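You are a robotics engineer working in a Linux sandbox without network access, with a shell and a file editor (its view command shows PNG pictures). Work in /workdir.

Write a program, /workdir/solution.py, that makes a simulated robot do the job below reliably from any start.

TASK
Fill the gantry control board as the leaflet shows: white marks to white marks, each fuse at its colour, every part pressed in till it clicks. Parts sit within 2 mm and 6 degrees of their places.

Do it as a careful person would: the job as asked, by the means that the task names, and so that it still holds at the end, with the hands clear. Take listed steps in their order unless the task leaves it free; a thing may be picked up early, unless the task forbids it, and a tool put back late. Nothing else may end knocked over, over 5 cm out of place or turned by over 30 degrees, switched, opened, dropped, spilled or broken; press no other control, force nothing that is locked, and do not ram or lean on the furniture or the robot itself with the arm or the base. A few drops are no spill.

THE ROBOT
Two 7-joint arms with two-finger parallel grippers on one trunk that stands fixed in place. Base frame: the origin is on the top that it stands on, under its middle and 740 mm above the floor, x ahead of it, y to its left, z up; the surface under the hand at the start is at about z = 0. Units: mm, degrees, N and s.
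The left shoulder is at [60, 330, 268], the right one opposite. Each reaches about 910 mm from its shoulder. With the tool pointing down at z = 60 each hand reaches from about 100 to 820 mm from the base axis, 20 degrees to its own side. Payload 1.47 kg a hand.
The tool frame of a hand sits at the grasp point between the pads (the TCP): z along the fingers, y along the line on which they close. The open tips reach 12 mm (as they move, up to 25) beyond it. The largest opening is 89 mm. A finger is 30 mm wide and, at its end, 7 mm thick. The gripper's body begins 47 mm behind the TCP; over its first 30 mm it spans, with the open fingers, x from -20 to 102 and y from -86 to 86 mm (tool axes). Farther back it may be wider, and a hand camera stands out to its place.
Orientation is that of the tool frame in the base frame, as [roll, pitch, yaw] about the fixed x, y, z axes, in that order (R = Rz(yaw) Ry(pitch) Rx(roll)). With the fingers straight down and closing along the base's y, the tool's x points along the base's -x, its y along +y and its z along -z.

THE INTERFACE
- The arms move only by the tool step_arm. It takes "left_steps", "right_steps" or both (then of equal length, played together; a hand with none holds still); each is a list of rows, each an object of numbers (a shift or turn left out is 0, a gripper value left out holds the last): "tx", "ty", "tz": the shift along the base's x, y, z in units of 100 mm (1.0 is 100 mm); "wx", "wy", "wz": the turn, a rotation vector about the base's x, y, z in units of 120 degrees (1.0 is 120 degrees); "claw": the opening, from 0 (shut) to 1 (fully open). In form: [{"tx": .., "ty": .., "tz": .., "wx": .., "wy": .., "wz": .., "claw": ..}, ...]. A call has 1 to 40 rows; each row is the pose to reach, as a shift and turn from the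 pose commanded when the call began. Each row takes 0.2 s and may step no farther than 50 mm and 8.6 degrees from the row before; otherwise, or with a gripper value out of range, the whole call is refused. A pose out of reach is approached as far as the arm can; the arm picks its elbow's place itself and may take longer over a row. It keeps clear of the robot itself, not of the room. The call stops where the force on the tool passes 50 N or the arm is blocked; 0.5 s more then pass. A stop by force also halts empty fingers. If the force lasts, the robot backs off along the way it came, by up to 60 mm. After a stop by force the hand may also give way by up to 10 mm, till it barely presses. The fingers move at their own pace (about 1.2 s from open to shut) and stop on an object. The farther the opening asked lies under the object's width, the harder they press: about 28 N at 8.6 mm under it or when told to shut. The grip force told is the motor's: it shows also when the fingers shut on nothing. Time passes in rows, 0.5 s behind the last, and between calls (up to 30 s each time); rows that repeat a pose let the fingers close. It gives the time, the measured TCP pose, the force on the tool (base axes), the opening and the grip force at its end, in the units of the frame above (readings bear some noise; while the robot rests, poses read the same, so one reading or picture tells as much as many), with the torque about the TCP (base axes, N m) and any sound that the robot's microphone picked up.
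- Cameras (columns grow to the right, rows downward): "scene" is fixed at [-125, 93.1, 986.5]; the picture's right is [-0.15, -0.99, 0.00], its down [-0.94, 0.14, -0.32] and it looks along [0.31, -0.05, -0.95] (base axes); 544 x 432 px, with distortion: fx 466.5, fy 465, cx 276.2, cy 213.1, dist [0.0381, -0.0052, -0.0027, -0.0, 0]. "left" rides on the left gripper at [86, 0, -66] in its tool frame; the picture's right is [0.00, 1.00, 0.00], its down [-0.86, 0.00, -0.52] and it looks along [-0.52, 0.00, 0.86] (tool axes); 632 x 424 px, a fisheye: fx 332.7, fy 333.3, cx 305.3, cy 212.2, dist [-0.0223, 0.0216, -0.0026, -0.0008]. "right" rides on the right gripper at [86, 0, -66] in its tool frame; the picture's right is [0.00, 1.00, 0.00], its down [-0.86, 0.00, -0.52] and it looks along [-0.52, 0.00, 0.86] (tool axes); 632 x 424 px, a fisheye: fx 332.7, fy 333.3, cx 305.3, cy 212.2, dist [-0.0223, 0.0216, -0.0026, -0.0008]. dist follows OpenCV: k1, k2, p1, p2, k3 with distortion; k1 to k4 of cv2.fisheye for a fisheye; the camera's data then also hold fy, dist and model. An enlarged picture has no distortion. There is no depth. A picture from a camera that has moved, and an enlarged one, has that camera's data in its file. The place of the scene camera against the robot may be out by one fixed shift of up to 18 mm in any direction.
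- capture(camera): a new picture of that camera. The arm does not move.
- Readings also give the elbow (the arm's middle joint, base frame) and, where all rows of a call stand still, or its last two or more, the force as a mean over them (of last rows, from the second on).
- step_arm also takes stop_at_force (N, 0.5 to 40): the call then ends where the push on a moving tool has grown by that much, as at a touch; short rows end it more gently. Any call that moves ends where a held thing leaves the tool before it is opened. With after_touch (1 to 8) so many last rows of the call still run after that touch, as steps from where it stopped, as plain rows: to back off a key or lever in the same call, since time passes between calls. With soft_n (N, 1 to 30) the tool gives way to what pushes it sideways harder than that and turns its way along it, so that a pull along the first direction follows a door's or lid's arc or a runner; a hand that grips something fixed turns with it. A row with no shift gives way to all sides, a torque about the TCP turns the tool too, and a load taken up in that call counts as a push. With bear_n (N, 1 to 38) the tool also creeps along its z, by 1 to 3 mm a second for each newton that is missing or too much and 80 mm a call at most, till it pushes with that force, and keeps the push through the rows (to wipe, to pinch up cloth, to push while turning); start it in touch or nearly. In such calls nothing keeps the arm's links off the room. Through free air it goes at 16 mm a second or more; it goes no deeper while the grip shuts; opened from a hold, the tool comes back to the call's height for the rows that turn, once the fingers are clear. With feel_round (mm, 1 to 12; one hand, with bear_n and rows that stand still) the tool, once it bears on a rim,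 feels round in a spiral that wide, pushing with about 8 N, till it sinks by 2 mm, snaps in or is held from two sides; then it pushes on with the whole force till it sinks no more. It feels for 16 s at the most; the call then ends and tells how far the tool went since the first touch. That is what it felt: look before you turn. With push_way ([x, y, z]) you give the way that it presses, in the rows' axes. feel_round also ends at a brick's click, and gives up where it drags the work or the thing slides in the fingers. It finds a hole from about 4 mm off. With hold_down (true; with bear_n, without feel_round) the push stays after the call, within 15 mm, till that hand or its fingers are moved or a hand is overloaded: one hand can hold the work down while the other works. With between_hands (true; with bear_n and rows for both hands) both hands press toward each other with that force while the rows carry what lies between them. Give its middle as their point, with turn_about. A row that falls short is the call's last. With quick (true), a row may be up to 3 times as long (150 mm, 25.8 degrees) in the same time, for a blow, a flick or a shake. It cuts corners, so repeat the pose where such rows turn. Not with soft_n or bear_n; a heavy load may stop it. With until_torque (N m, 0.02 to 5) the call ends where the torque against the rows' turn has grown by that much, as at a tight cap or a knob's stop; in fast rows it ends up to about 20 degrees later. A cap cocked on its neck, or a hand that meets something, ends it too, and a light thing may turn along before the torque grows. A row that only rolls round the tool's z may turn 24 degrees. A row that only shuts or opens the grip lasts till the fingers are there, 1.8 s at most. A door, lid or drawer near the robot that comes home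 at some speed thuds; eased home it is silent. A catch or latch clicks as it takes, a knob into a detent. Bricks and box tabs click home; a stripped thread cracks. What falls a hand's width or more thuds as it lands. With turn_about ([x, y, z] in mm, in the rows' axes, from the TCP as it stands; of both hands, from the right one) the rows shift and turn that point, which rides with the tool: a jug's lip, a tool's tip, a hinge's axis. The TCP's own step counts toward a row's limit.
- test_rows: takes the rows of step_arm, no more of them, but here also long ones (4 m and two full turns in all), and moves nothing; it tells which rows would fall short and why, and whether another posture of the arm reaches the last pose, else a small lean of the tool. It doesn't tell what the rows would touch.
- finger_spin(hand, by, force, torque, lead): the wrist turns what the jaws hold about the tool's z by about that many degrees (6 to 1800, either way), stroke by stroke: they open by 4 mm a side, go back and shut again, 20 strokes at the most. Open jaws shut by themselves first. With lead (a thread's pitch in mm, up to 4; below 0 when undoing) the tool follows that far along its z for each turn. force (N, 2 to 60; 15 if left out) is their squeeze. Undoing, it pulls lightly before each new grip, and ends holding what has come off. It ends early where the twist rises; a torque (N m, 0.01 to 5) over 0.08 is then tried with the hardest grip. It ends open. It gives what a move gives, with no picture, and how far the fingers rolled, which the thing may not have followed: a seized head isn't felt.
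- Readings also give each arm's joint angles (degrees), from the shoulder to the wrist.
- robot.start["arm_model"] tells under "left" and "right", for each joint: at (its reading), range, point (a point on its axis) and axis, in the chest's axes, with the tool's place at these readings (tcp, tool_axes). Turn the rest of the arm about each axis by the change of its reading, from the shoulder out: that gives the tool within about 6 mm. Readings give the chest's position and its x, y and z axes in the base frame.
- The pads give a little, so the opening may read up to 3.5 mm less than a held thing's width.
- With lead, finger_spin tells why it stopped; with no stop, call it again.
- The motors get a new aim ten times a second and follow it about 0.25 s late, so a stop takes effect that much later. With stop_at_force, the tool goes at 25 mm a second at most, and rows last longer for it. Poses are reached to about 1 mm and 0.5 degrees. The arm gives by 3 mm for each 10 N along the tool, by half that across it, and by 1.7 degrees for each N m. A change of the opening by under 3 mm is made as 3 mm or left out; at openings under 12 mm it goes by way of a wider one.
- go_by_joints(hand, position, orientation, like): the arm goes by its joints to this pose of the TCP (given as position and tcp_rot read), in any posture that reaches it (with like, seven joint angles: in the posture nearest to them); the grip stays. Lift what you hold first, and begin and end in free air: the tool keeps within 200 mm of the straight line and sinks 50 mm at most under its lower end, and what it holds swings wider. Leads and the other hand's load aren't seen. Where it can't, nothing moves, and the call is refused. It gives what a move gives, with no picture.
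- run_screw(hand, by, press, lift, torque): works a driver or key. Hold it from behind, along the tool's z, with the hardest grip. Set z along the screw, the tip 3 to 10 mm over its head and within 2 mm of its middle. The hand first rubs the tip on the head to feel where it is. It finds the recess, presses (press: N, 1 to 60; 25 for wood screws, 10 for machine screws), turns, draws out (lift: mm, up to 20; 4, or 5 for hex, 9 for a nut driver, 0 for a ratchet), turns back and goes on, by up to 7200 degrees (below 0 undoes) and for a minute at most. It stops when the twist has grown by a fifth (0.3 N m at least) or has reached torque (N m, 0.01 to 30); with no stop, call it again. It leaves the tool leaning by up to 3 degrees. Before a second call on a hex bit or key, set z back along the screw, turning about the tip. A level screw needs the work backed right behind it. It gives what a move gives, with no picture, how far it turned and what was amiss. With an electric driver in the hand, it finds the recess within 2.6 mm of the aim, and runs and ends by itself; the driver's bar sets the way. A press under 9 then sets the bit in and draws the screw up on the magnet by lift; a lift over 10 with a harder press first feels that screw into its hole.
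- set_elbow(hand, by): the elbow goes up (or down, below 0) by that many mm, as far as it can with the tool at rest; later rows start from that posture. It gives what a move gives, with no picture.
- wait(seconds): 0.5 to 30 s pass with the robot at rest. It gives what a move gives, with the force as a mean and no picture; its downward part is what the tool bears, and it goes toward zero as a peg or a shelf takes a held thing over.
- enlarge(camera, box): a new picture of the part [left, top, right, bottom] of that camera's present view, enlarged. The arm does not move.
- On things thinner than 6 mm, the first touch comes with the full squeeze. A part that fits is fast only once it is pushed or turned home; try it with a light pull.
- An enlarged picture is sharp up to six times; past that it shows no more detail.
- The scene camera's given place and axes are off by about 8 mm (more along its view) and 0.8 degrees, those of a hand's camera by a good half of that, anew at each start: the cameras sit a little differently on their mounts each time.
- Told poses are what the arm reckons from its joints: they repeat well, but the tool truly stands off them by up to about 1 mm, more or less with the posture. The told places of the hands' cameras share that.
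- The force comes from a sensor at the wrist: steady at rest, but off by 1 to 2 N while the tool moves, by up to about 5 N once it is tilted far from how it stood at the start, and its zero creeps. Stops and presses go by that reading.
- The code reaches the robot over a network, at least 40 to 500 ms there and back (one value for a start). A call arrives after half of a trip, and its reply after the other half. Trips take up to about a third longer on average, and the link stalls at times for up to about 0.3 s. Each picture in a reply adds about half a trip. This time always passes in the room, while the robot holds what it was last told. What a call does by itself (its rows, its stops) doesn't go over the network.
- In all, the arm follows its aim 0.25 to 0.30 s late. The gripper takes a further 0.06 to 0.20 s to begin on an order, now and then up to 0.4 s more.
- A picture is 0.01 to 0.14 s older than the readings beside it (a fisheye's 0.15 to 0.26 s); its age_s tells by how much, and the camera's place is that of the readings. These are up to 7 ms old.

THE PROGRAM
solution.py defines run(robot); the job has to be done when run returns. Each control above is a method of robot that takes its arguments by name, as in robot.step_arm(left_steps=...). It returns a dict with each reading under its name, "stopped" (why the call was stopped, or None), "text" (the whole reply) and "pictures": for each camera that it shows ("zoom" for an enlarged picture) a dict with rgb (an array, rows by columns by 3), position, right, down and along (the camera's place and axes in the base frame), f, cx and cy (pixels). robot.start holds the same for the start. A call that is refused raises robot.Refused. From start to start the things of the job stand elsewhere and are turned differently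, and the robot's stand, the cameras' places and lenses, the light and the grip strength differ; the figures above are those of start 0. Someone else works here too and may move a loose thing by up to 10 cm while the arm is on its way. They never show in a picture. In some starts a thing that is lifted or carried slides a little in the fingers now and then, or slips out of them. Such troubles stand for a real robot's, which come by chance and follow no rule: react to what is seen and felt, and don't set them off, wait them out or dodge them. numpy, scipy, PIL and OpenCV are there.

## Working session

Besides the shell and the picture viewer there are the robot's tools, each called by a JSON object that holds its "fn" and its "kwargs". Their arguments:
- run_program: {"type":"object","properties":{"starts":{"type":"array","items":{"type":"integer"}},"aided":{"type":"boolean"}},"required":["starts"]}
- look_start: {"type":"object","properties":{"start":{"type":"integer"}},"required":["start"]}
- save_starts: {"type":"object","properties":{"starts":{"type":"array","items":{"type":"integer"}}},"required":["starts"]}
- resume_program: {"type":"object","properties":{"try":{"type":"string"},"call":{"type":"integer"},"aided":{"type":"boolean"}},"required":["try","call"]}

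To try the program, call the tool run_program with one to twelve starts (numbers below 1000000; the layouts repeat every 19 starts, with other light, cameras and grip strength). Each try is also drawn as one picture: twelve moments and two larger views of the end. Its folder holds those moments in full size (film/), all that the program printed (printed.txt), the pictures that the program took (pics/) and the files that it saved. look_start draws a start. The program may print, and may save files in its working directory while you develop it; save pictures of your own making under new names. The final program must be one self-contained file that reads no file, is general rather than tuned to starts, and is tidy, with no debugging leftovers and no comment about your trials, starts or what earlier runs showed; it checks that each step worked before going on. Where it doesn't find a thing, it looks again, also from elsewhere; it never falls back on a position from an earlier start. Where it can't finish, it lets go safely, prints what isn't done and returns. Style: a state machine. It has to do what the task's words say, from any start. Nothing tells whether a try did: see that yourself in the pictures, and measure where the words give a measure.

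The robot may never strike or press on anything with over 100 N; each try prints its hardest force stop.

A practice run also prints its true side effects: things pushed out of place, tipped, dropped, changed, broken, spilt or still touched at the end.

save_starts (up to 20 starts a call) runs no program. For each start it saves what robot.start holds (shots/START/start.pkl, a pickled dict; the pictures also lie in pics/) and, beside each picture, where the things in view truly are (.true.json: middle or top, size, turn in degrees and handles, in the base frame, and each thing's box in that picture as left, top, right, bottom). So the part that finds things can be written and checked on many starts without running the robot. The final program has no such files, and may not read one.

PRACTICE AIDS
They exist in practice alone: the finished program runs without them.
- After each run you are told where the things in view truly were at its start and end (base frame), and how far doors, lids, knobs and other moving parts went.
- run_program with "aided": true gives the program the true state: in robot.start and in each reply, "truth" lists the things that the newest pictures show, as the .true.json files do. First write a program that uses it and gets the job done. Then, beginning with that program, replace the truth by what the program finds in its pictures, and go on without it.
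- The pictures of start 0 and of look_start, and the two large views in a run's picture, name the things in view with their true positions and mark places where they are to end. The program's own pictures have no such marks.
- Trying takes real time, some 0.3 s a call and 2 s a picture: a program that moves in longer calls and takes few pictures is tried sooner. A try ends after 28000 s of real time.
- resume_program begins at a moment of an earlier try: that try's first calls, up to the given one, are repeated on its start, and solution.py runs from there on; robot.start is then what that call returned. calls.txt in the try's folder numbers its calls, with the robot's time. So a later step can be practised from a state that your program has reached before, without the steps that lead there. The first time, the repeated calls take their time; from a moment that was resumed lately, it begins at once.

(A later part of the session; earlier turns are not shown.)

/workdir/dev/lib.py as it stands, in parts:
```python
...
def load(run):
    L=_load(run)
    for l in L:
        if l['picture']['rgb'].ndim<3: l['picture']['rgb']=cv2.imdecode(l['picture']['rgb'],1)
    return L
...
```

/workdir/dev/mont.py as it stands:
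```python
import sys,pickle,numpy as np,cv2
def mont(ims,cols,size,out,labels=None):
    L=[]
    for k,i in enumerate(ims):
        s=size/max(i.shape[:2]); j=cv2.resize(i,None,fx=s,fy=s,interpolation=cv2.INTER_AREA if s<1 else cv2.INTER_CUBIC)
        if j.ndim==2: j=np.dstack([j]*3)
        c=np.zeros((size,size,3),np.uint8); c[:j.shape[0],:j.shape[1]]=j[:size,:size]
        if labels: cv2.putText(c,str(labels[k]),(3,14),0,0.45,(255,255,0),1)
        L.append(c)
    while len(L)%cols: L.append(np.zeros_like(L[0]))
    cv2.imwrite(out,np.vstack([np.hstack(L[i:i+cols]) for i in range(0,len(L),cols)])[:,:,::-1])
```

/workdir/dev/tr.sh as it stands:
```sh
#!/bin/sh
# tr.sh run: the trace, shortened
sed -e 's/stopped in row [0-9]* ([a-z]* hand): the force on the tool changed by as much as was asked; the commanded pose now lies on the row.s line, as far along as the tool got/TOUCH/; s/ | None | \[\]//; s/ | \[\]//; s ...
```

```bash
cd /workdir; cat dev/spy.py; cat dev/show.py; cat dev/t_lean.py; cat dev/x_drag.py; ls runs | tail -30; df -h /workdir | tail -1
```

```text
# ---- development aids
import pickle, time, os, traceback, re
np.set_printoptions(suppress=True, precision=2, linewidth=170)
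LOG = []; MOVES = []; TRACE = open('trace.txt', 'w')
def say(*a): print(*a, file=TRACE, flush=True)
class Spy:
    def __init__(s, robot):
        s.r = robot; s.start = robot.start; s.Refused = robot.Refused; s.last = dict(robot.start); s.tag = None; s.n = 0; s.job = None
    def __getattr__(s, name):
        def f(**k):
            try:
                r = getattr(s.r, name)(**k)
            except s.Refused as e:
                h = k.get('hand', 'left'); say('      REFUSED', name, h, str(e)[:24], 'from', np.array(s.last[h + '_position']), np.round(s.last[h + '_joint angles']), 'to', np.array(k.get('position', 0)), np.round(k.get('like', 0)))
                MOVES.append(dict(ok=False, k=k, last={a: b for a, b in s.last.items() if a not in ('pictures', 'text', 'truth')})); raise
            if name == 'go_by_joints': MOVES.append(dict(ok=True, k=k, last={a: b for a, b in s.last.items() if a not in ('pictures', 'text', 'truth')}, after=r[k['hand'] + '_joint angles'], took=r['time'] - s.last['time']))
            s.n += 1
            if name != 'test_rows': s.last.update(r)
            elif 'every row is in reach' not in r['text']: say('      test:', r['text'][:260].replace('\n', ' '))
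            if name == 'enlarge':
                LOG.append(dict(tag=s.tag, camera=s.job and s.job.rig.camera(k['camera']), n=s.n, hand=k['camera'], picture=r['pictures']['zoom'], truth=r.get('truth'),
                                reading={a: b for a, b in s.last.items() if a not in ('pictures', 'text', 'truth')}))
            extra = {a: b for a, b in k.items() if not a.endswith('_steps')} if name == 'step_arm' else {}
            sound = r.get('heard') or []
            h = 'left' if 'left_steps' in k or k.get('hand') == 'left' else 'right'
            claw = name == 'step_arm' and 'claw' in k[h + '_steps'][0]
            if extra or sound or r.get('stopped') or claw:
                say(f'      #{s.n} {name} {h} {extra} pos {r.get(h + "_position")} F {r.get(h + "_ft_force")} w {r.get(h + "_gripper_width")} g {r.get(h + "_grip_force")} | {r.get("stopped")} | {sound}')
            return r
        return f
def save_log():
    for l in LOG:
        l['picture'] = dict(l['picture'], rgb=cv2.imencode('.jpg', l['picture']['rgb'], [cv2.IMWRITE_JPEG_QUALITY, 96, cv2.IMWRITE_JPEG_SAMPLING_FACTOR, cv2.IMWRITE_JPEG_SAMPLING_FACTOR_444])[1])
    pickle.dump(LOG, open('log.pkl', 'wb'))
def desc(g): return f'hold{g.hold.axis} w{g.hold.width} +{g.opening-g.hold.width:.0f} z{g.tool[:3,2]} x{g.tool[:3,0]} tip{apply(g.tool,(0,0,tip_reach(g.hold.width)))} A{g.contact():.0f}'
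def wrap_method(cls, name, after):
    old = getattr(cls, name)
    def new(self, *a, **k):
        r = old(self, *a, **k); after(self, r, *a, **k); return r
    setattr(cls, name, new)
_followed = followed
def followed(view, part, stiffness, rotations, slack, *more):
    r = _followed(view, part, stiffness, rotations, slack, *more)
    say(f'    followed#{len(LOG)-1} {part.kind.name} worth {r.worth:.2f} sup {r.support:.2f} moved {r.middle - part.middle} turned {untwist(inverse(part.pose) @ r.pose)[3:]}')
    LOG[-1].setdefault('fits', []).append((part.kind.name, part.pose, r.pose, r.worth)); LOG[-1]['camera'] = view.camera
    return r
_in_fingers = in_fingers
def in_fingers(view, part, tool, play):
    r = _in_fingers(view, part, tool, play)
    say(f'    held#{len(LOG)-1} {part.kind.name} worth {r.worth:.2f} sup {r.support:.2f} moved {(r.middle - part.middle) @ tool[:3,:3]} turned {untwist(inverse(tool) @ r.pose @ inverse(part.pose) @ tool)[3:]}')
    LOG[-1].setdefault('fits', []).append((part.kind.name, part.pose, r.pose, r.worth)); LOG[-1]['camera'] = view.camera
    return r
wrap_method(Planner, 'picking', lambda s, m, p, so: say('    plan', p.middle, m and (m.hand, round(float(m.cost), 1), desc(m.grasp))))
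wrap_method(Hands, 'sight_socket', lambda s, g, *a, **k: say('    goal', g[:3, 3], 'from here', untwist(inverse(g) @ s.rig.tool(s.hand)), desc(s.grasp)))
wrap_method(Scout, 'inspect', lambda s, m, p: say('    inspect', p.middle, m and (m.middle, m.pose[2, :3], round(float(m.worth), 2))))
wrap_method(Hands, 'height_seen', lambda s, h, *a: say(f'    height#{len(LOG)-1}', h))
wrap_method(Planner, 'meeting', lambda s, m, h, a, b: say('    meeting', desc(a), '->', desc(b), m and [(x.hand, x.pose[:3, 3], x.pose[:3, 2]) for x in m]))
def snapshot(job):
    b = job.bench; P = lambda p: (p.kind.name, p.pose, p.worth); h = job.hands
    return dict(board=b.board, leaflet=b.leaflet, holder=b.holder, corr=dict(job.rig.correction), mount=job.rig.mount, loose=[P(p) for p in b.loose], doubtful=[P(p) for p in b.doubtful],
                seated={s.name: P(p) for s, p in b.seated.items()}, aim=dict(job.rig.aim), res=[])
def restore(job, d):
    b = job.bench; P = lambda t: Part(next(k for k in KINDS if k.name == t[0]), t[1], t[2])
    b.board, b.leaflet, b.holder, job.rig.correction, job.rig.mount, job.rig.aim = d['board'], d['leaflet'], d['holder'], d['corr'], d['mount'], d['aim']
    b.loose, b.doubtful = [P(t) for t in d['loose']], [P(t) for t in d['doubtful']]
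    b.seated = {s: P(d['seated'][s.name]) for s in SOCKETS if s.name in d['seated']}; job.scout.tours = 1
def freeze(o, memo):
    if id(o) in memo: return memo[id(o)]
    if isinstance(o, Kind): return {'@': 'kind', 'n': o.name}
    if isinstance(o, Socket): return {'@': 'socket', 'n': o.name}
    if isinstance(o, (Part, Grasp, Move, Hold, Effort)):
        memo[id(o)] = d = {'@': type(o).__name__}; d['v'] = {k: freeze(v, memo) for k, v in vars(o).items()}; return d
    if isinstance(o, dict): return {'@': 'dict', 'v': [(freeze(k, memo), freeze(v, memo)) for k, v in o.items()]}
    if isinstance(o, (list, tuple)): return type(o)(freeze(v, memo) for v in o)
    return o.copy() if isinstance(o, np.ndarray) else o
def thaw(o, memo):
    if isinstance(o, (list, tuple)): return type(o)(thaw(v, memo) for v in o)
    if not isinstance(o, dict): return o
    if id(o) in memo: return memo[id(o)]
    t = o['@']
    if t == 'kind': return next(k for k in KINDS if k.name == o['n'])
    if t == 'socket': return next(k for k in SOCKETS if k.name == o['n'])
    if t == 'dict': return {thaw(k, memo): thaw(v, memo) for k, v in o['v']}
    memo[id(o)] = r = globals()[t](**{k: thaw(v, memo) for k, v in o['v'].items()}); return r
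def holders(job): return dict(job=job, bench=job.bench, mover=job.mover, hands=job.hands, scout=job.scout, planner=job.planner, rig=job.rig)
SKIP = ('rig', 'bench', 'mover', 'hands', 'scout', 'planner', 'robot', 'reading', 'arms', 'lenses', 'postures')
def full(job): return freeze({n: {k: v for k, v in vars(o).items() if k not in SKIP and not callable(v)} for n, o in holders(job).items()}, {})
def unfull(job, d):
    for n, attrs in thaw(d, {}).items(): vars(holders(job)[n]).update(attrs)
SNAPS = {}; STATES = []
def traced(robot, resume=None, only=None, state=None):
    """resume=(run, call) restores the bench at a choose; state=(run, index) restores everything at any state"""
    robot = Spy(robot); t0 = time.time(); old = resume or state
    if old:
        first = f'/workdir/runs/{old[0]}/start.pkl'
        first = pickle.load(open(first if os.path.exists(first) else f'/workdir/shots/{old[0].split("start")[1]}/start.pkl', 'rb'))
        now = {**first, **robot.start, 'pictures': first['pictures']}
        robot.start = first; job = Job(robot); job.rig.reading = dict(now); robot.last = dict(now)
    else:
        job = Job(robot)
    robot.job = job
    pickle.dump({k: v for k, v in robot.start.items()}, open('start.pkl', 'wb'))
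    for name in [n for n in vars(Job) if not n.startswith('_') and n != 'run' and callable(getattr(Job, n)) and getattr(Job, n).__code__.co_argcount == 1]:
        def w(f=getattr(job, name), name=name):
            robot.tag = (name, job.socket and job.socket.name)
            if name == 'choose': SNAPS[robot.n] = snapshot(job)
            say(f'[S{len(STATES)} c{robot.n} t={job.rig.reading["time"]:.0f} real={time.time() - t0:.0f}] {name} {job.socket and job.socket.name}')
            STATES.append(dict(name=name, n=robot.n, time=job.rig.reading['time'], state=full(job), reading={a: b for a, b in job.rig.reading.items() if a not in ('pictures', 'text', 'truth')}))
            try: return f()
            except Trouble as e: say('  TROUBLE', e); raise
            except Exception: say('  BUG', traceback.format_exc()[-900:]); raise
        w.__name__ = name
        setattr(job, name, w)
    if resume:
        d = pickle.load(open(f'/workdir/runs/{resume[0]}/snaps.pkl', 'rb'))[resume[1]]; robot.n = resume[1]
        restore(job, d); job.begin = job.choose; job.done = list(job.bench.seated)
    if state:
        d = pickle.load(open(f'/workdir/runs/{state[0]}/states.pkl', 'rb'))[state[1]]; robot.n = d['n']
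        unfull(job, d['state']); job.rig.reading = {**d['reading'], **{k: v for k, v in now.items() if k in d['reading'] and first.get(k) is not v}}; job.begin = getattr(job, d['name'])
    if only is not None: job.agenda = [s for s in SOCKETS if s.name in only]
    try: job.run()
    except Exception: print(traceback.format_exc()[-900:])
    finally:
        save_log(); pickle.dump(SNAPS, open('snaps.pkl', 'wb')); pickle.dump(STATES, open('states.pkl', 'wb')); pickle.dump(MOVES, open('moves.pkl', 'wb'))
        if SNAPS: pickle.dump(SNAPS[min(SNAPS)], open('bench.pkl', 'wb'))
    print('time', job.rig.reading['time'], 'real', round(time.time() - t0), 'seated', len(job.done))
wrap_method(Planner, 'nudging', lambda s, m, p: say('    nudging', p.middle, m and (m[1].hand, m[1].pose[:3, 3], m[1].pose[:3, 0], m[1].pose[:3, 2], m[0].way, m[0].opening)))
from lib import *
def view_of(l): return View(l['picture'],l.get('camera',told_camera(l['picture'])),[(finger_shape(l['reading'][l['hand']+'_gripper_width']),tool_of(l))])
if __name__=='__main__':
    L=load(sys.argv[1]); I=eval(sys.argv[2]); I=[I] if isinstance(I,int) else list(I); ims=[]
    for i in I:
        l=L[i]; v=view_of(l); im=(255*(v.rgb/255.)**.7).astype('u1')
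        for n,p0,p1,w in l.get('fits',[])[-1:] if len(sys.argv)<5 else []: im=draw(v,kind_of(n).shape,p1,im)
        ims.append(im)
    size=int(sys.argv[3]) if len(sys.argv)>3 else 400
    mont(ims,min(len(ims),1600//size),size,'/workdir/viz/a.png',[f'{i} {L[i]["tag"][0]} {L[i]["hand"]}' for i in I])
"""replay measure on the inspect views of a run: t_lean.py RUN first_index kind"""
from show import *
src=open('/workdir/dev/spy.py').read(); exec(src[src.index('def freeze('):src.index('SNAPS = {}')])
def bench_at(run,n):
    S=pickle.load(open(glob.glob(f'/workdir/runs/{run}*')[0]+'/states.pkl','rb')); s=[s for s in S if s['n']<n][-1]; st=thaw(s['state'],{}); return Bench(**st['bench']),st
if __name__=='__main__':
    run=sys.argv[1]; L=load(run); i=int(sys.argv[2]); b,st=bench_at(run,L[i]['n']); V=[view_of(L[i]),view_of(L[i+1])]; kind=st['job']['socket'].kind
    m=max([p for p in b.loose if p.kind is kind] or [p for p in b.doubtful if p.kind is kind],key=lambda p:p.worth).middle
    r=measure(V,kind,m,b); print(r.middle,r.pose[2,:3],r.worth,r.support)
    body=np.array([0,0,6.45]); out=[r]
    for ax in (X,):
        f=r.pose@frame(None,body)@turn(ax,180)@frame(None,-body); q=judged(V,kind,fit_edges(V,kind.shape,f,spring(2,6))); print(q.middle,q.pose[2,:3],q.worth,q.support); out.append(q)
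    ims=[(255*(v.rgb/255.)**.7).astype('u1') for v in V]
    mont(ims+[draw(v,kind.shape,p.pose,im.copy()) for p in out for v,im in zip(V,ims)],3,520,'/workdir/viz/a.png')
def experiment(job):
    rig, b, sc, H = job.rig, job.bench, job.scout, job.hands
    def find():
        job.mover.face('left', np.array([260, 47, 15.]), 230)
        v = sc.look('left', np.array([260, 47, 15.]), 70)
        t = next(t for t in LOG[-1]['truth'] if 'red fuse' in t['name'])
        say('TRUE', t['centre'], t['yaw'], t.get('tilt'))
        return np.array(t['centre'])
    for way, spin, force in (((30, 0, 0), 0, 6), ((0, -25, 0), 0, 6), ((0, 25, 0), 0, 10), ((-30, 0, 0), 0, 10), ((-50, 0, 0), 0, 5)):
        c = find()
        top = np.r_[c[0], c[1] - 1.5 * (way[0] != 0), 17.4]
        yaw = heading(np.array(way))
        move = cheapest(job.planner.move('left', axes(level(yaw + a), -Z, top + tip_reach(0) * Z)) for a in (0, 180))
        rig.grip(move.hand, 0)
        job.mover.go(*H.short_of(move, 25 * Z))
        rig.step(move.hand, rig.rows(move.hand, moved(move.pose, 3 * Z), 6), moved(move.pose, 3 * Z))
        say('touch', rig.feel(move.hand, moved(move.pose, -3 * Z), 1.5, 1.0), rig.tool(move.hand)[:3, 3], 'expected', move.pose[:3, 3])
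        goal = placed(turn(Z, spin) @ rig.aim[move.hand], rig.aim[move.hand][:3, 3] + way)
        rows = [{'tz': 0.0}] * 6 + rig.rows(move.hand, goal, 3.0)
        rig.step(move.hand, rows, bear_n=force, push_way=(-Z).tolist())
        say('after', rig.tool(move.hand)[:3, 3], 'goal', goal[:3, 3])
        rig.step(move.hand, rig.rows(move.hand, moved(rig.aim[move.hand], 45 * Z), 10.0))
        rig.grip(move.hand, 80)
    find()
def run(robot):
    Job.locate = lambda self: experiment(self)
    traced(robot, resume=('031_start41', 73))
030_start55
031_start38
031_start39
031_start41
031_start42
031_start43
031_start44
031_start45
031_start49
031_start50
031_start52
031_start56
031_start65
032_start41
033_start41
034_start41
035_start41
036_start41
037_start57
037_start58
037_start59
037_start60
037_start62
037_start66
037_start67
037_start68
037_start69
037_start70
037_start74
037_start75
/dev/vda        252G  7.9G   74G  10% /
```

```bash
cd /workdir; cat dev/lib.py; ls runs/037_start70 runs/037_start70/pics | head -30; python - <<'E'
import json,glob
f=sorted(glob.glob('/workdir/shots/0/**/*.true.json',recursive=True)); print(f)
d=json.load(open(f[0])); 
d=d if isinstance(d,list) else d.get('things',d)
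for t in (d if isinstance(d,list) else d.items()): print(t)
E
```

```text
import glob,sys,pickle,os
sys.path.insert(0,'/workdir/dev')
for _f in sorted(glob.glob('/workdir/src/*.py')): exec(compile(open(_f).read(),_f,'exec'))
from mont import mont
np.set_printoptions(suppress=True,precision=2,linewidth=170)
def draw(view,shape,pose,im=None,col=(255,255,0),gam=.7):
    if im is None: im=(255*(view.rgb/255.)**gam).astype('u1')
    i,p,w=shape.edges_from(apply(inverse(pose),view.eye)); P=apply(pose,p); s=view.shows(P)
    for u in view.project(P[s]): cv2.circle(im,tuple(np.round(u*16).astype(int).tolist()),int(16*1.3),col,-1,cv2.LINE_AA,4)
    return im
import json,time
def truth(s):
    th={}
    for c in ['scene','left','right']:
        for t in json.load(open(f'/workdir/shots/{s%19}/pics/000_{c}.true.json'))['things']: th[(t['name'],tuple(t['centre']))]=t
    return list(th.values())
def kind_of(name):
    return next((k for k in KINDS if k.name in name),None)
def true_parts(s): return [(kind_of(t['name']),t) for t in truth(s) if kind_of(t['name'])]
def load(run):
    L=_load(run)
    for l in L:
        if l['picture']['rgb'].ndim<3: l['picture']['rgb']=cv2.imdecode(l['picture']['rgb'],1)
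    return L
def _load(run):
    return pickle.load(open(glob.glob(f'/workdir/runs/{run}*/log.pkl')[0] if not os.path.isdir(f'/workdir/runs/{run}') else f'/workdir/runs/{run}/log.pkl','rb'))
def tool_of(l,h=None):
    h=h or l['hand']; r=l['reading']; return frame(Rotation.from_euler('xyz',r[h+'_tcp_rot'],degrees=True).as_matrix(),r[h+'_position'])
SURVEYS={13:'010_start13',12:'010_start12',**{s:f'013_start{s}' for s in (2,6,8,11,15,18)}}
runs/037_start70:
bench.pkl
calls.txt
film
film.png
log.pkl
moves.pkl
pics
printed.txt
snaps.pkl
solution.py
start.pkl
states.pkl
trace.txt

runs/037_start70/pics:
000_left.json
000_left.png
000_right.json
000_right.png
000_scene.json
000_scene.png
008_zoom.json
008_zoom.png
012_zoom.json
012_zoom.png
015_zoom.json
015_zoom.png
019_zoom.json
019_zoom.png
['/workdir/shots/0/pics/000_left.true.json', '/workdir/shots/0/pics/000_right.true.json', '/workdir/shots/0/pics/000_scene.true.json']
{'name': 'purple stepper driver', 'centre': [117.0, 226.0, 12.0], 'size': [20.0, 23.0, 23.0], 'yaw': -151.0, 'tilt': 0, 'foot_top_z': [0.0, 23.0], 'box': [333, -93, 362, -70]}
{'name': 'green terminal block', 'centre': [575.0, -215.0, 12.0], 'size': [22.0, 13.0, 24.0], 'yaw': 99.0, 'tilt': 0, 'foot_top_z': [0.0, 24.0]}
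{'name': 'purple stepper driver', 'centre': [84.0, 151.0, 12.0], 'size': [20.0, 23.0, 23.0], 'yaw': -47.0, 'tilt': 0, 'foot_top_z': [0.0, 23.0], 'box': [266, -117, 295, -94]}
{'name': 'green terminal block', 'centre': [249.0, -136.0, 12.0], 'size': [22.0, 13.0, 24.0], 'yaw': 177.0, 'tilt': 0, 'foot_top_z': [0.0, 24.0], 'box': [60, 40, 83, 63]}
{'name': 'purple stepper driver', 'centre': [259.0, 252.0, 12.0], 'size': [20.0, 23.0, 23.0], 'yaw': -65.0, 'tilt': 0, 'foot_top_z': [0.0, 23.0], 'box': [356, 19, 381, 44]}
{'name': 'green terminal block', 'centre': [399.0, -85.0, 7.0], 'size': [22.0, 13.0, 24.0], 'yaw': 83.0, 'tilt': 90, 'foot_top_z': [0.0, 13.0], 'box': [111, 139, 131, 159]}
{'name': 'red fuse', 'centre': [149.0, -100.0, 3.0], 'size': [5.0, 19.0, 20.0], 'yaw': 109.0, 'tilt': 90, 'foot_top_z': [0.0, 5.0], 'box': [81, -38, 105, -13]}
{'name': 'blue fuse', 'centre': [161.0, -231.0, 3.0], 'size': [5.0, 19.0, 20.0], 'yaw': 3.0, 'tilt': 90, 'foot_top_z': [0.0, 5.0], 'box': [17, -3, 36, 20]}
{'name': 'yellow fuse', 'centre': [466.0, -212.0, 3.0], 'size': [5.0, 19.0, 20.0], 'yaw': -87.0, 'tilt': 90, 'foot_top_z': [0.0, 5.0], 'box': [64, 185, 76, 197]}
{'name': 'black relay', 'centre': [344.0, 241.0, 18.0], 'size': [27.0, 27.0, 35.0], 'yaw': -160.0, 'tilt': 0, 'foot_top_z': [0.0, 35.0], 'box': [343, 86, 374, 118]}
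{'name': 'black relay', 'centre': [147.0, 31.0, 18.0], 'size': [27.0, 27.0, 35.0], 'yaw': 35.0, 'tilt': 0, 'foot_top_z': [0.0, 35.0], 'box': [151, -72, 199, -30]}
{'name': 'blue processor module', 'centre': [403.0, -5.0, 10.0], 'size': [22.0, 50.0, 19.0], 'yaw': -108.0, 'tilt': 0, 'foot_top_z': [0.0, 19.0], 'box': [160, 128, 180, 167]}
{'name': 'brown capacitor', 'centre': [410.0, -118.0, 9.0], 'size': [18.0, 18.0, 39.0], 'yaw': -81.0, 'tilt': 90, 'foot_top_z': [0.0, 18.0], 'box': [92, 141, 113, 171]}
{'name': 'pink parts holder', 'centre': [335.0, -195.0, 8.0], 'size': [132.0, 96.0, 16.0], 'yaw': -90.0, 'tilt': 0, 'foot_top_z': [0.0, 16.0], 'box': [11, 71, 104, 153]}
{'name': 'control board leaflet', 'centre': [569.0, 52.0, 133.0], 'size': [420.0, 193.0, 265.0], 'yaw': -90.0, 'tilt': 0, 'foot_top_z': [0.0, 265.0], 'box': [32, 190, 394, 423]}
{'name': 'white puzzle piece', 'centre': [380.0, -368.0, 16.0], 'size': [59.0, 59.0, 32.0], 'yaw': 96.0, 'tilt': 0, 'foot_top_z': [0.0, 32.0], 'box': [-18, 132, 18, 170]}
```

```bash
cd /workdir; grep -l tilt runs/*/log.pkl 2>/dev/null | head; cd dev; python - <<'E'
from lib import *
for r in sorted(glob.glob('/workdir/runs/0*')):
    try: L=pickle.load(open(r+'/log.pkl','rb'))
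    except Exception: continue
    if L and L[-1].get('truth'):
        ts=[t for l in L for t in (l.get('truth') or []) if t.get('tilt')]
        print(r,len(L),len(ts))
        if ts: print(ts[-1])
E
```

```text
runs/004_start4/log.pkl
runs/005_start4/log.pkl
runs/010_start12/log.pkl
runs/010_start13/log.pkl
runs/013_start11/log.pkl
runs/013_start15/log.pkl
runs/013_start18/log.pkl
runs/013_start2/log.pkl
runs/013_start6/log.pkl
runs/013_start8/log.pklTraceback (most recent call last):
  File "<stdin>", line 5, in <module>
AttributeError: 'tuple' object has no attribute 'get'
```

```bash
cd /workdir/dev; python show.py 037_start58 '[52,53,54,55,56,76,77,78]' 400 nofit; cp ../viz/a.png ../viz/b.png; python show.py 037_start74 '[69,70,71,72,73,74,75,76,77,78,79,80,81,82,83,84]' 400; ./tr.sh 037_start74 | grep -v "{} pos" | awk '/locate 2200/{f=1} f' | head -90 | cut -c1-260
```

```text
[S76 c328 t=530 real=682] locate 2200 uF
 inspect [204.16 -133.68 8.88] (([201.55, -141.6 , 7.97]), ([1. , -0.01, -0.01]), 0.49)
[S77 c334 t=538 real=700] approach 2200 uF
 plan [201.55 -141.6 9.11] ('left', 5.0, 'hold1 w18 +13 z[-1. 0.01 0.01] x[-0.01 0. -1.] tip[-7.19 0.06 -1.96] A78')
[S78 c338 t=568 real=750] aim 2200 uF
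 followed#69 capacitor worth 0.34 sup 0.68 moved [-0. 1.03 -0.12] turned [0.08 0.23 0.03]
[S79 c340 t=570 real=752] pick 2200 uF
 #343 left {'saf': 4.0} pos [196.2, -153.9, 27.2] F [0.0, 0.4, 0.5] w 30.7 g 0.1
[S80 c346 t=578 real=758] route 2200 uF
 held#70 capacitor worth 0.22 sup 0.64 moved [-0.03 0.07 -0.1] turned [2.09 -0.17 -0.38]
 meeting hold1 w18 +13 z[-1. -0.03 0.] x[-0. -0.01 -1.] tip[-7.03 -0.22 -1.8] A78 -> hold1 w18 +11 z[0. 0. -1.] x[-0. -1. 0.] tip[0. 0. 15.87] A93 [('left', ([289.51, -16.99, 87.48]), ([0.03, -0.71, -0.7])), ('right', ([290., -60., 105.]), ([0. , 0.71, -0.71])
[S81 c348 t=579 real=762] pass_over 2200 uF
 followed#71 capacitor worth 0.08 sup 0.39 moved [-7.43 1. -0.41] turned [0.99 -0.58 -2.7]
 TROUBLE the capacitor has slid in the left hand
[S82 c356 t=595 real=777] recover 2200 uF
[S83 c357 t=596 real=778] route 2200 uF
 held#72 capacitor worth 0.14 sup 0.65 moved [0.08 0.08 -0.05] turned [-0.31 0.04 -0.34]
 meeting hold1 w18 +13 z[-1. -0.02 0.] x[-0. -0.01 -1.] tip[-7.09 -0.16 -1.71] A78 -> hold1 w18 +11 z[0. 0. -1.] x[-0. -1. 0.] tip[0. 0. 15.87] A93 [('left', ([289.58, 42.92, 87.48]), ([0.02, -0.71, -0.7])), ('right', ([290., 0., 105.]), ([0. , 0.71, -0.71]))]
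[S84 c359 t=597 real=783] pass_over 2200 uF
 followed#73 capacitor worth 0.07 sup 0.38 moved [-3.67 -1.47 -0.36] turned [-1.78 -1.92 0.62]
 TROUBLE the capacitor has slid in the left hand
[S85 c368 t=612 real=798] recover 2200 uF
[S86 c369 t=613 real=799] route 2200 uF
 held#74 capacitor worth 0.15 sup 0.60 moved [0.12 -0.04 3.14] turned [1.12 0.23 -0.12]
 meeting hold1 w18 +13 z[-1. -0.04 0.01] x[-0.01 -0. -1.] tip[-4. -0.24 -1.59] A78 -> hold1 w18 +11 z[0. 0. -1.] x[-0. -1. 0.] tip[0. 0. 16.34] A93 [('left', ([294.65, -74.95, 88.98]), ([-0.22, -0.7 , -0.68])), ('right', ([290., -120., 105.]), ([0. , 0.71, -0.
[S87 c371 t=614 real=803] pass_over 2200 uF
 followed#75 capacitor worth 0.05 sup 0.74 moved [0.86 2.09 0.37] turned [-1.01 -3.11 2.19]
 #382 right {'saf': 4.0} pos [290.3, -119.1, 104.2] F [-0.6, 0.4, 1.6] w 28.9 g 0.0
[S88 c385 t=638 real=827] route 2200 uF
 held#76 capacitor worth 0.11 sup 0.72 moved [-0.59 0.2 1.11] turned [0.09 1.68 -1.04]
[S89 c387 t=639 real=830] insert 2200 uF
 held#77 capacitor worth 0.30 sup 0.78 moved [-0.35 0.17 0.38] turned [0.05 0.27 0.29]
 goal [376.88 34. 64.14] from here [-1.99 -0.33 -16.5 0.09 0.48 0.14] hold1 w18 +11 z[0. 0.03 -1.] x[-0.06 -1. -0.03] tip[0.1 -1.33 17.86] A78
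 held#78 capacitor worth 0.32 sup 0.80 moved [-0.3 0.11 0.59] turned [0. 0.26 0.61]
 goal [376.89 33.63 64.79] from here [-0.8 -0.2 -10.88 -0.19 0.33 0.78] hold1 w18 +11 z[0. 0.04 -1.] x[-0.04 -1. -0.04] tip[0.03 -1.66 18.43] A78
 #397 right {'bear_n': 28, 'push_way': [-0.0, -0.0, -1.0], 'feel_round': 3} pos [376.1, 38.1, 63.3] F [-1.7, -2.0, 8.0] w 17.7 g 27.2
 held#79 capacitor worth 0.36 sup 0.73 moved [0.08 0.05 -0.04] turned [-0.02 -2.25 1.66]
 goal [376.86 34.74 64.77] from here [-3.35 0.79 1.47 -0. -1.99 0.94] hold1 w18 +11 z[0. -0. -1.] x[-0.02 -1. 0.] tip[0.03 -1.35 18.45] A78
[S90 c399 t=672 real=871] release 2200 uF
[S91 c402 t=676 real=875] verify 2200 uF
 height#80 None
 height#81 None
 height#82 None
[S92 c411 t=688 real=888] search 2200 uF
[S93 c415 t=694 real=899] locate 2200 uF
 inspect [297.58 162.52 32.99] None
[S94 c421 t=704 real=914] locate 2200 uF
 inspect [308.92 117.72 32.99] None
[S95 c427 t=714 real=933] locate 2200 uF
 inspect [376.02 35.13 30.31] None
[S96 c433 t=724 real=951] locate 2200 uF
[S97 c433 t=724 real=951] survey 2200 uF
[S98 c471 t=777 real=1057] locate 2200 uF
 inspect [295.77 139.49 32.98] None
[S99 c479 t=812 real=1084] locate 2200 uF
 inspect [224.56 425.33 9.45] None
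[S100 c485 t=823 real=1104] locate 2200 uF
 inspect [193.54 426.67 9.48] None
[S101 c491 t=834 real=1122] locate 2200 uF
 inspect [510.19 426.23 9.] None
[S102 c500 t=851 real=1143] locate 2200 uF
[S103 c500 t=851 real=1143] survey 2200 uF
[S104 c539 t=913 real=1236] locate 2200 uF
 inspect [292.37 112.38 32.99] None
[S105 c546 t=942 real=1260] locate 2200 uF
 inspect [352.88 425.28 9.42] None
[S106 c552 t=953 real=1271] locate 2200 uF
 inspect [84. 424.5 9.22] None
[S107 c558 t=964 real=1284] locate 2200 uF
 inspect [491.44 424.83 9.23] None
[S108 c566 t=979 real=1306] locate 2200 uF
[S109 c566 t=979 real=1306] survey 2200 uF
[S110 c603 t=1036 real=1404] locate 2200 uF
 inspect [277.2 425.49 9.31] None
[S111 c610 t=1071 real=1432] locate 2200 uF
 inspect [310.7 175.17 32.95] None
[S112 c616 t=1081 real=1446] locate 2200 uF
 inspect [368.44 423.8 9.08] None
[S113 c624 t=1096 real=1465] locate 2200 uF
 inspect [394.9 423.78 9.12] None
[S114 c630 t=1106 real=1480] locate 2200 uF
[S115 c630 t=1106 real=1480] survey 2200 uF
[S116 c630 t=1106 real=1480] give_up 2200 uF
[S117 c630 t=1106 real=1480] choose 2200 uF
[S118 c630 t=1106 real=1480] locate 20 A
 inspect [362.09 -153.82 18.94] (([361.46, -153.32, 19.3]), ([-0.05, -0. , 1.]), 0.69)
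[S119 c639 t=1122 real=1497] approach 20 A
 plan [361.46 -153.32 19.3] None
[S120 c639 t=1122 real=1498] make_room 20 A
[S121 c639 t=1122 real=1498] nudge 20 A
```

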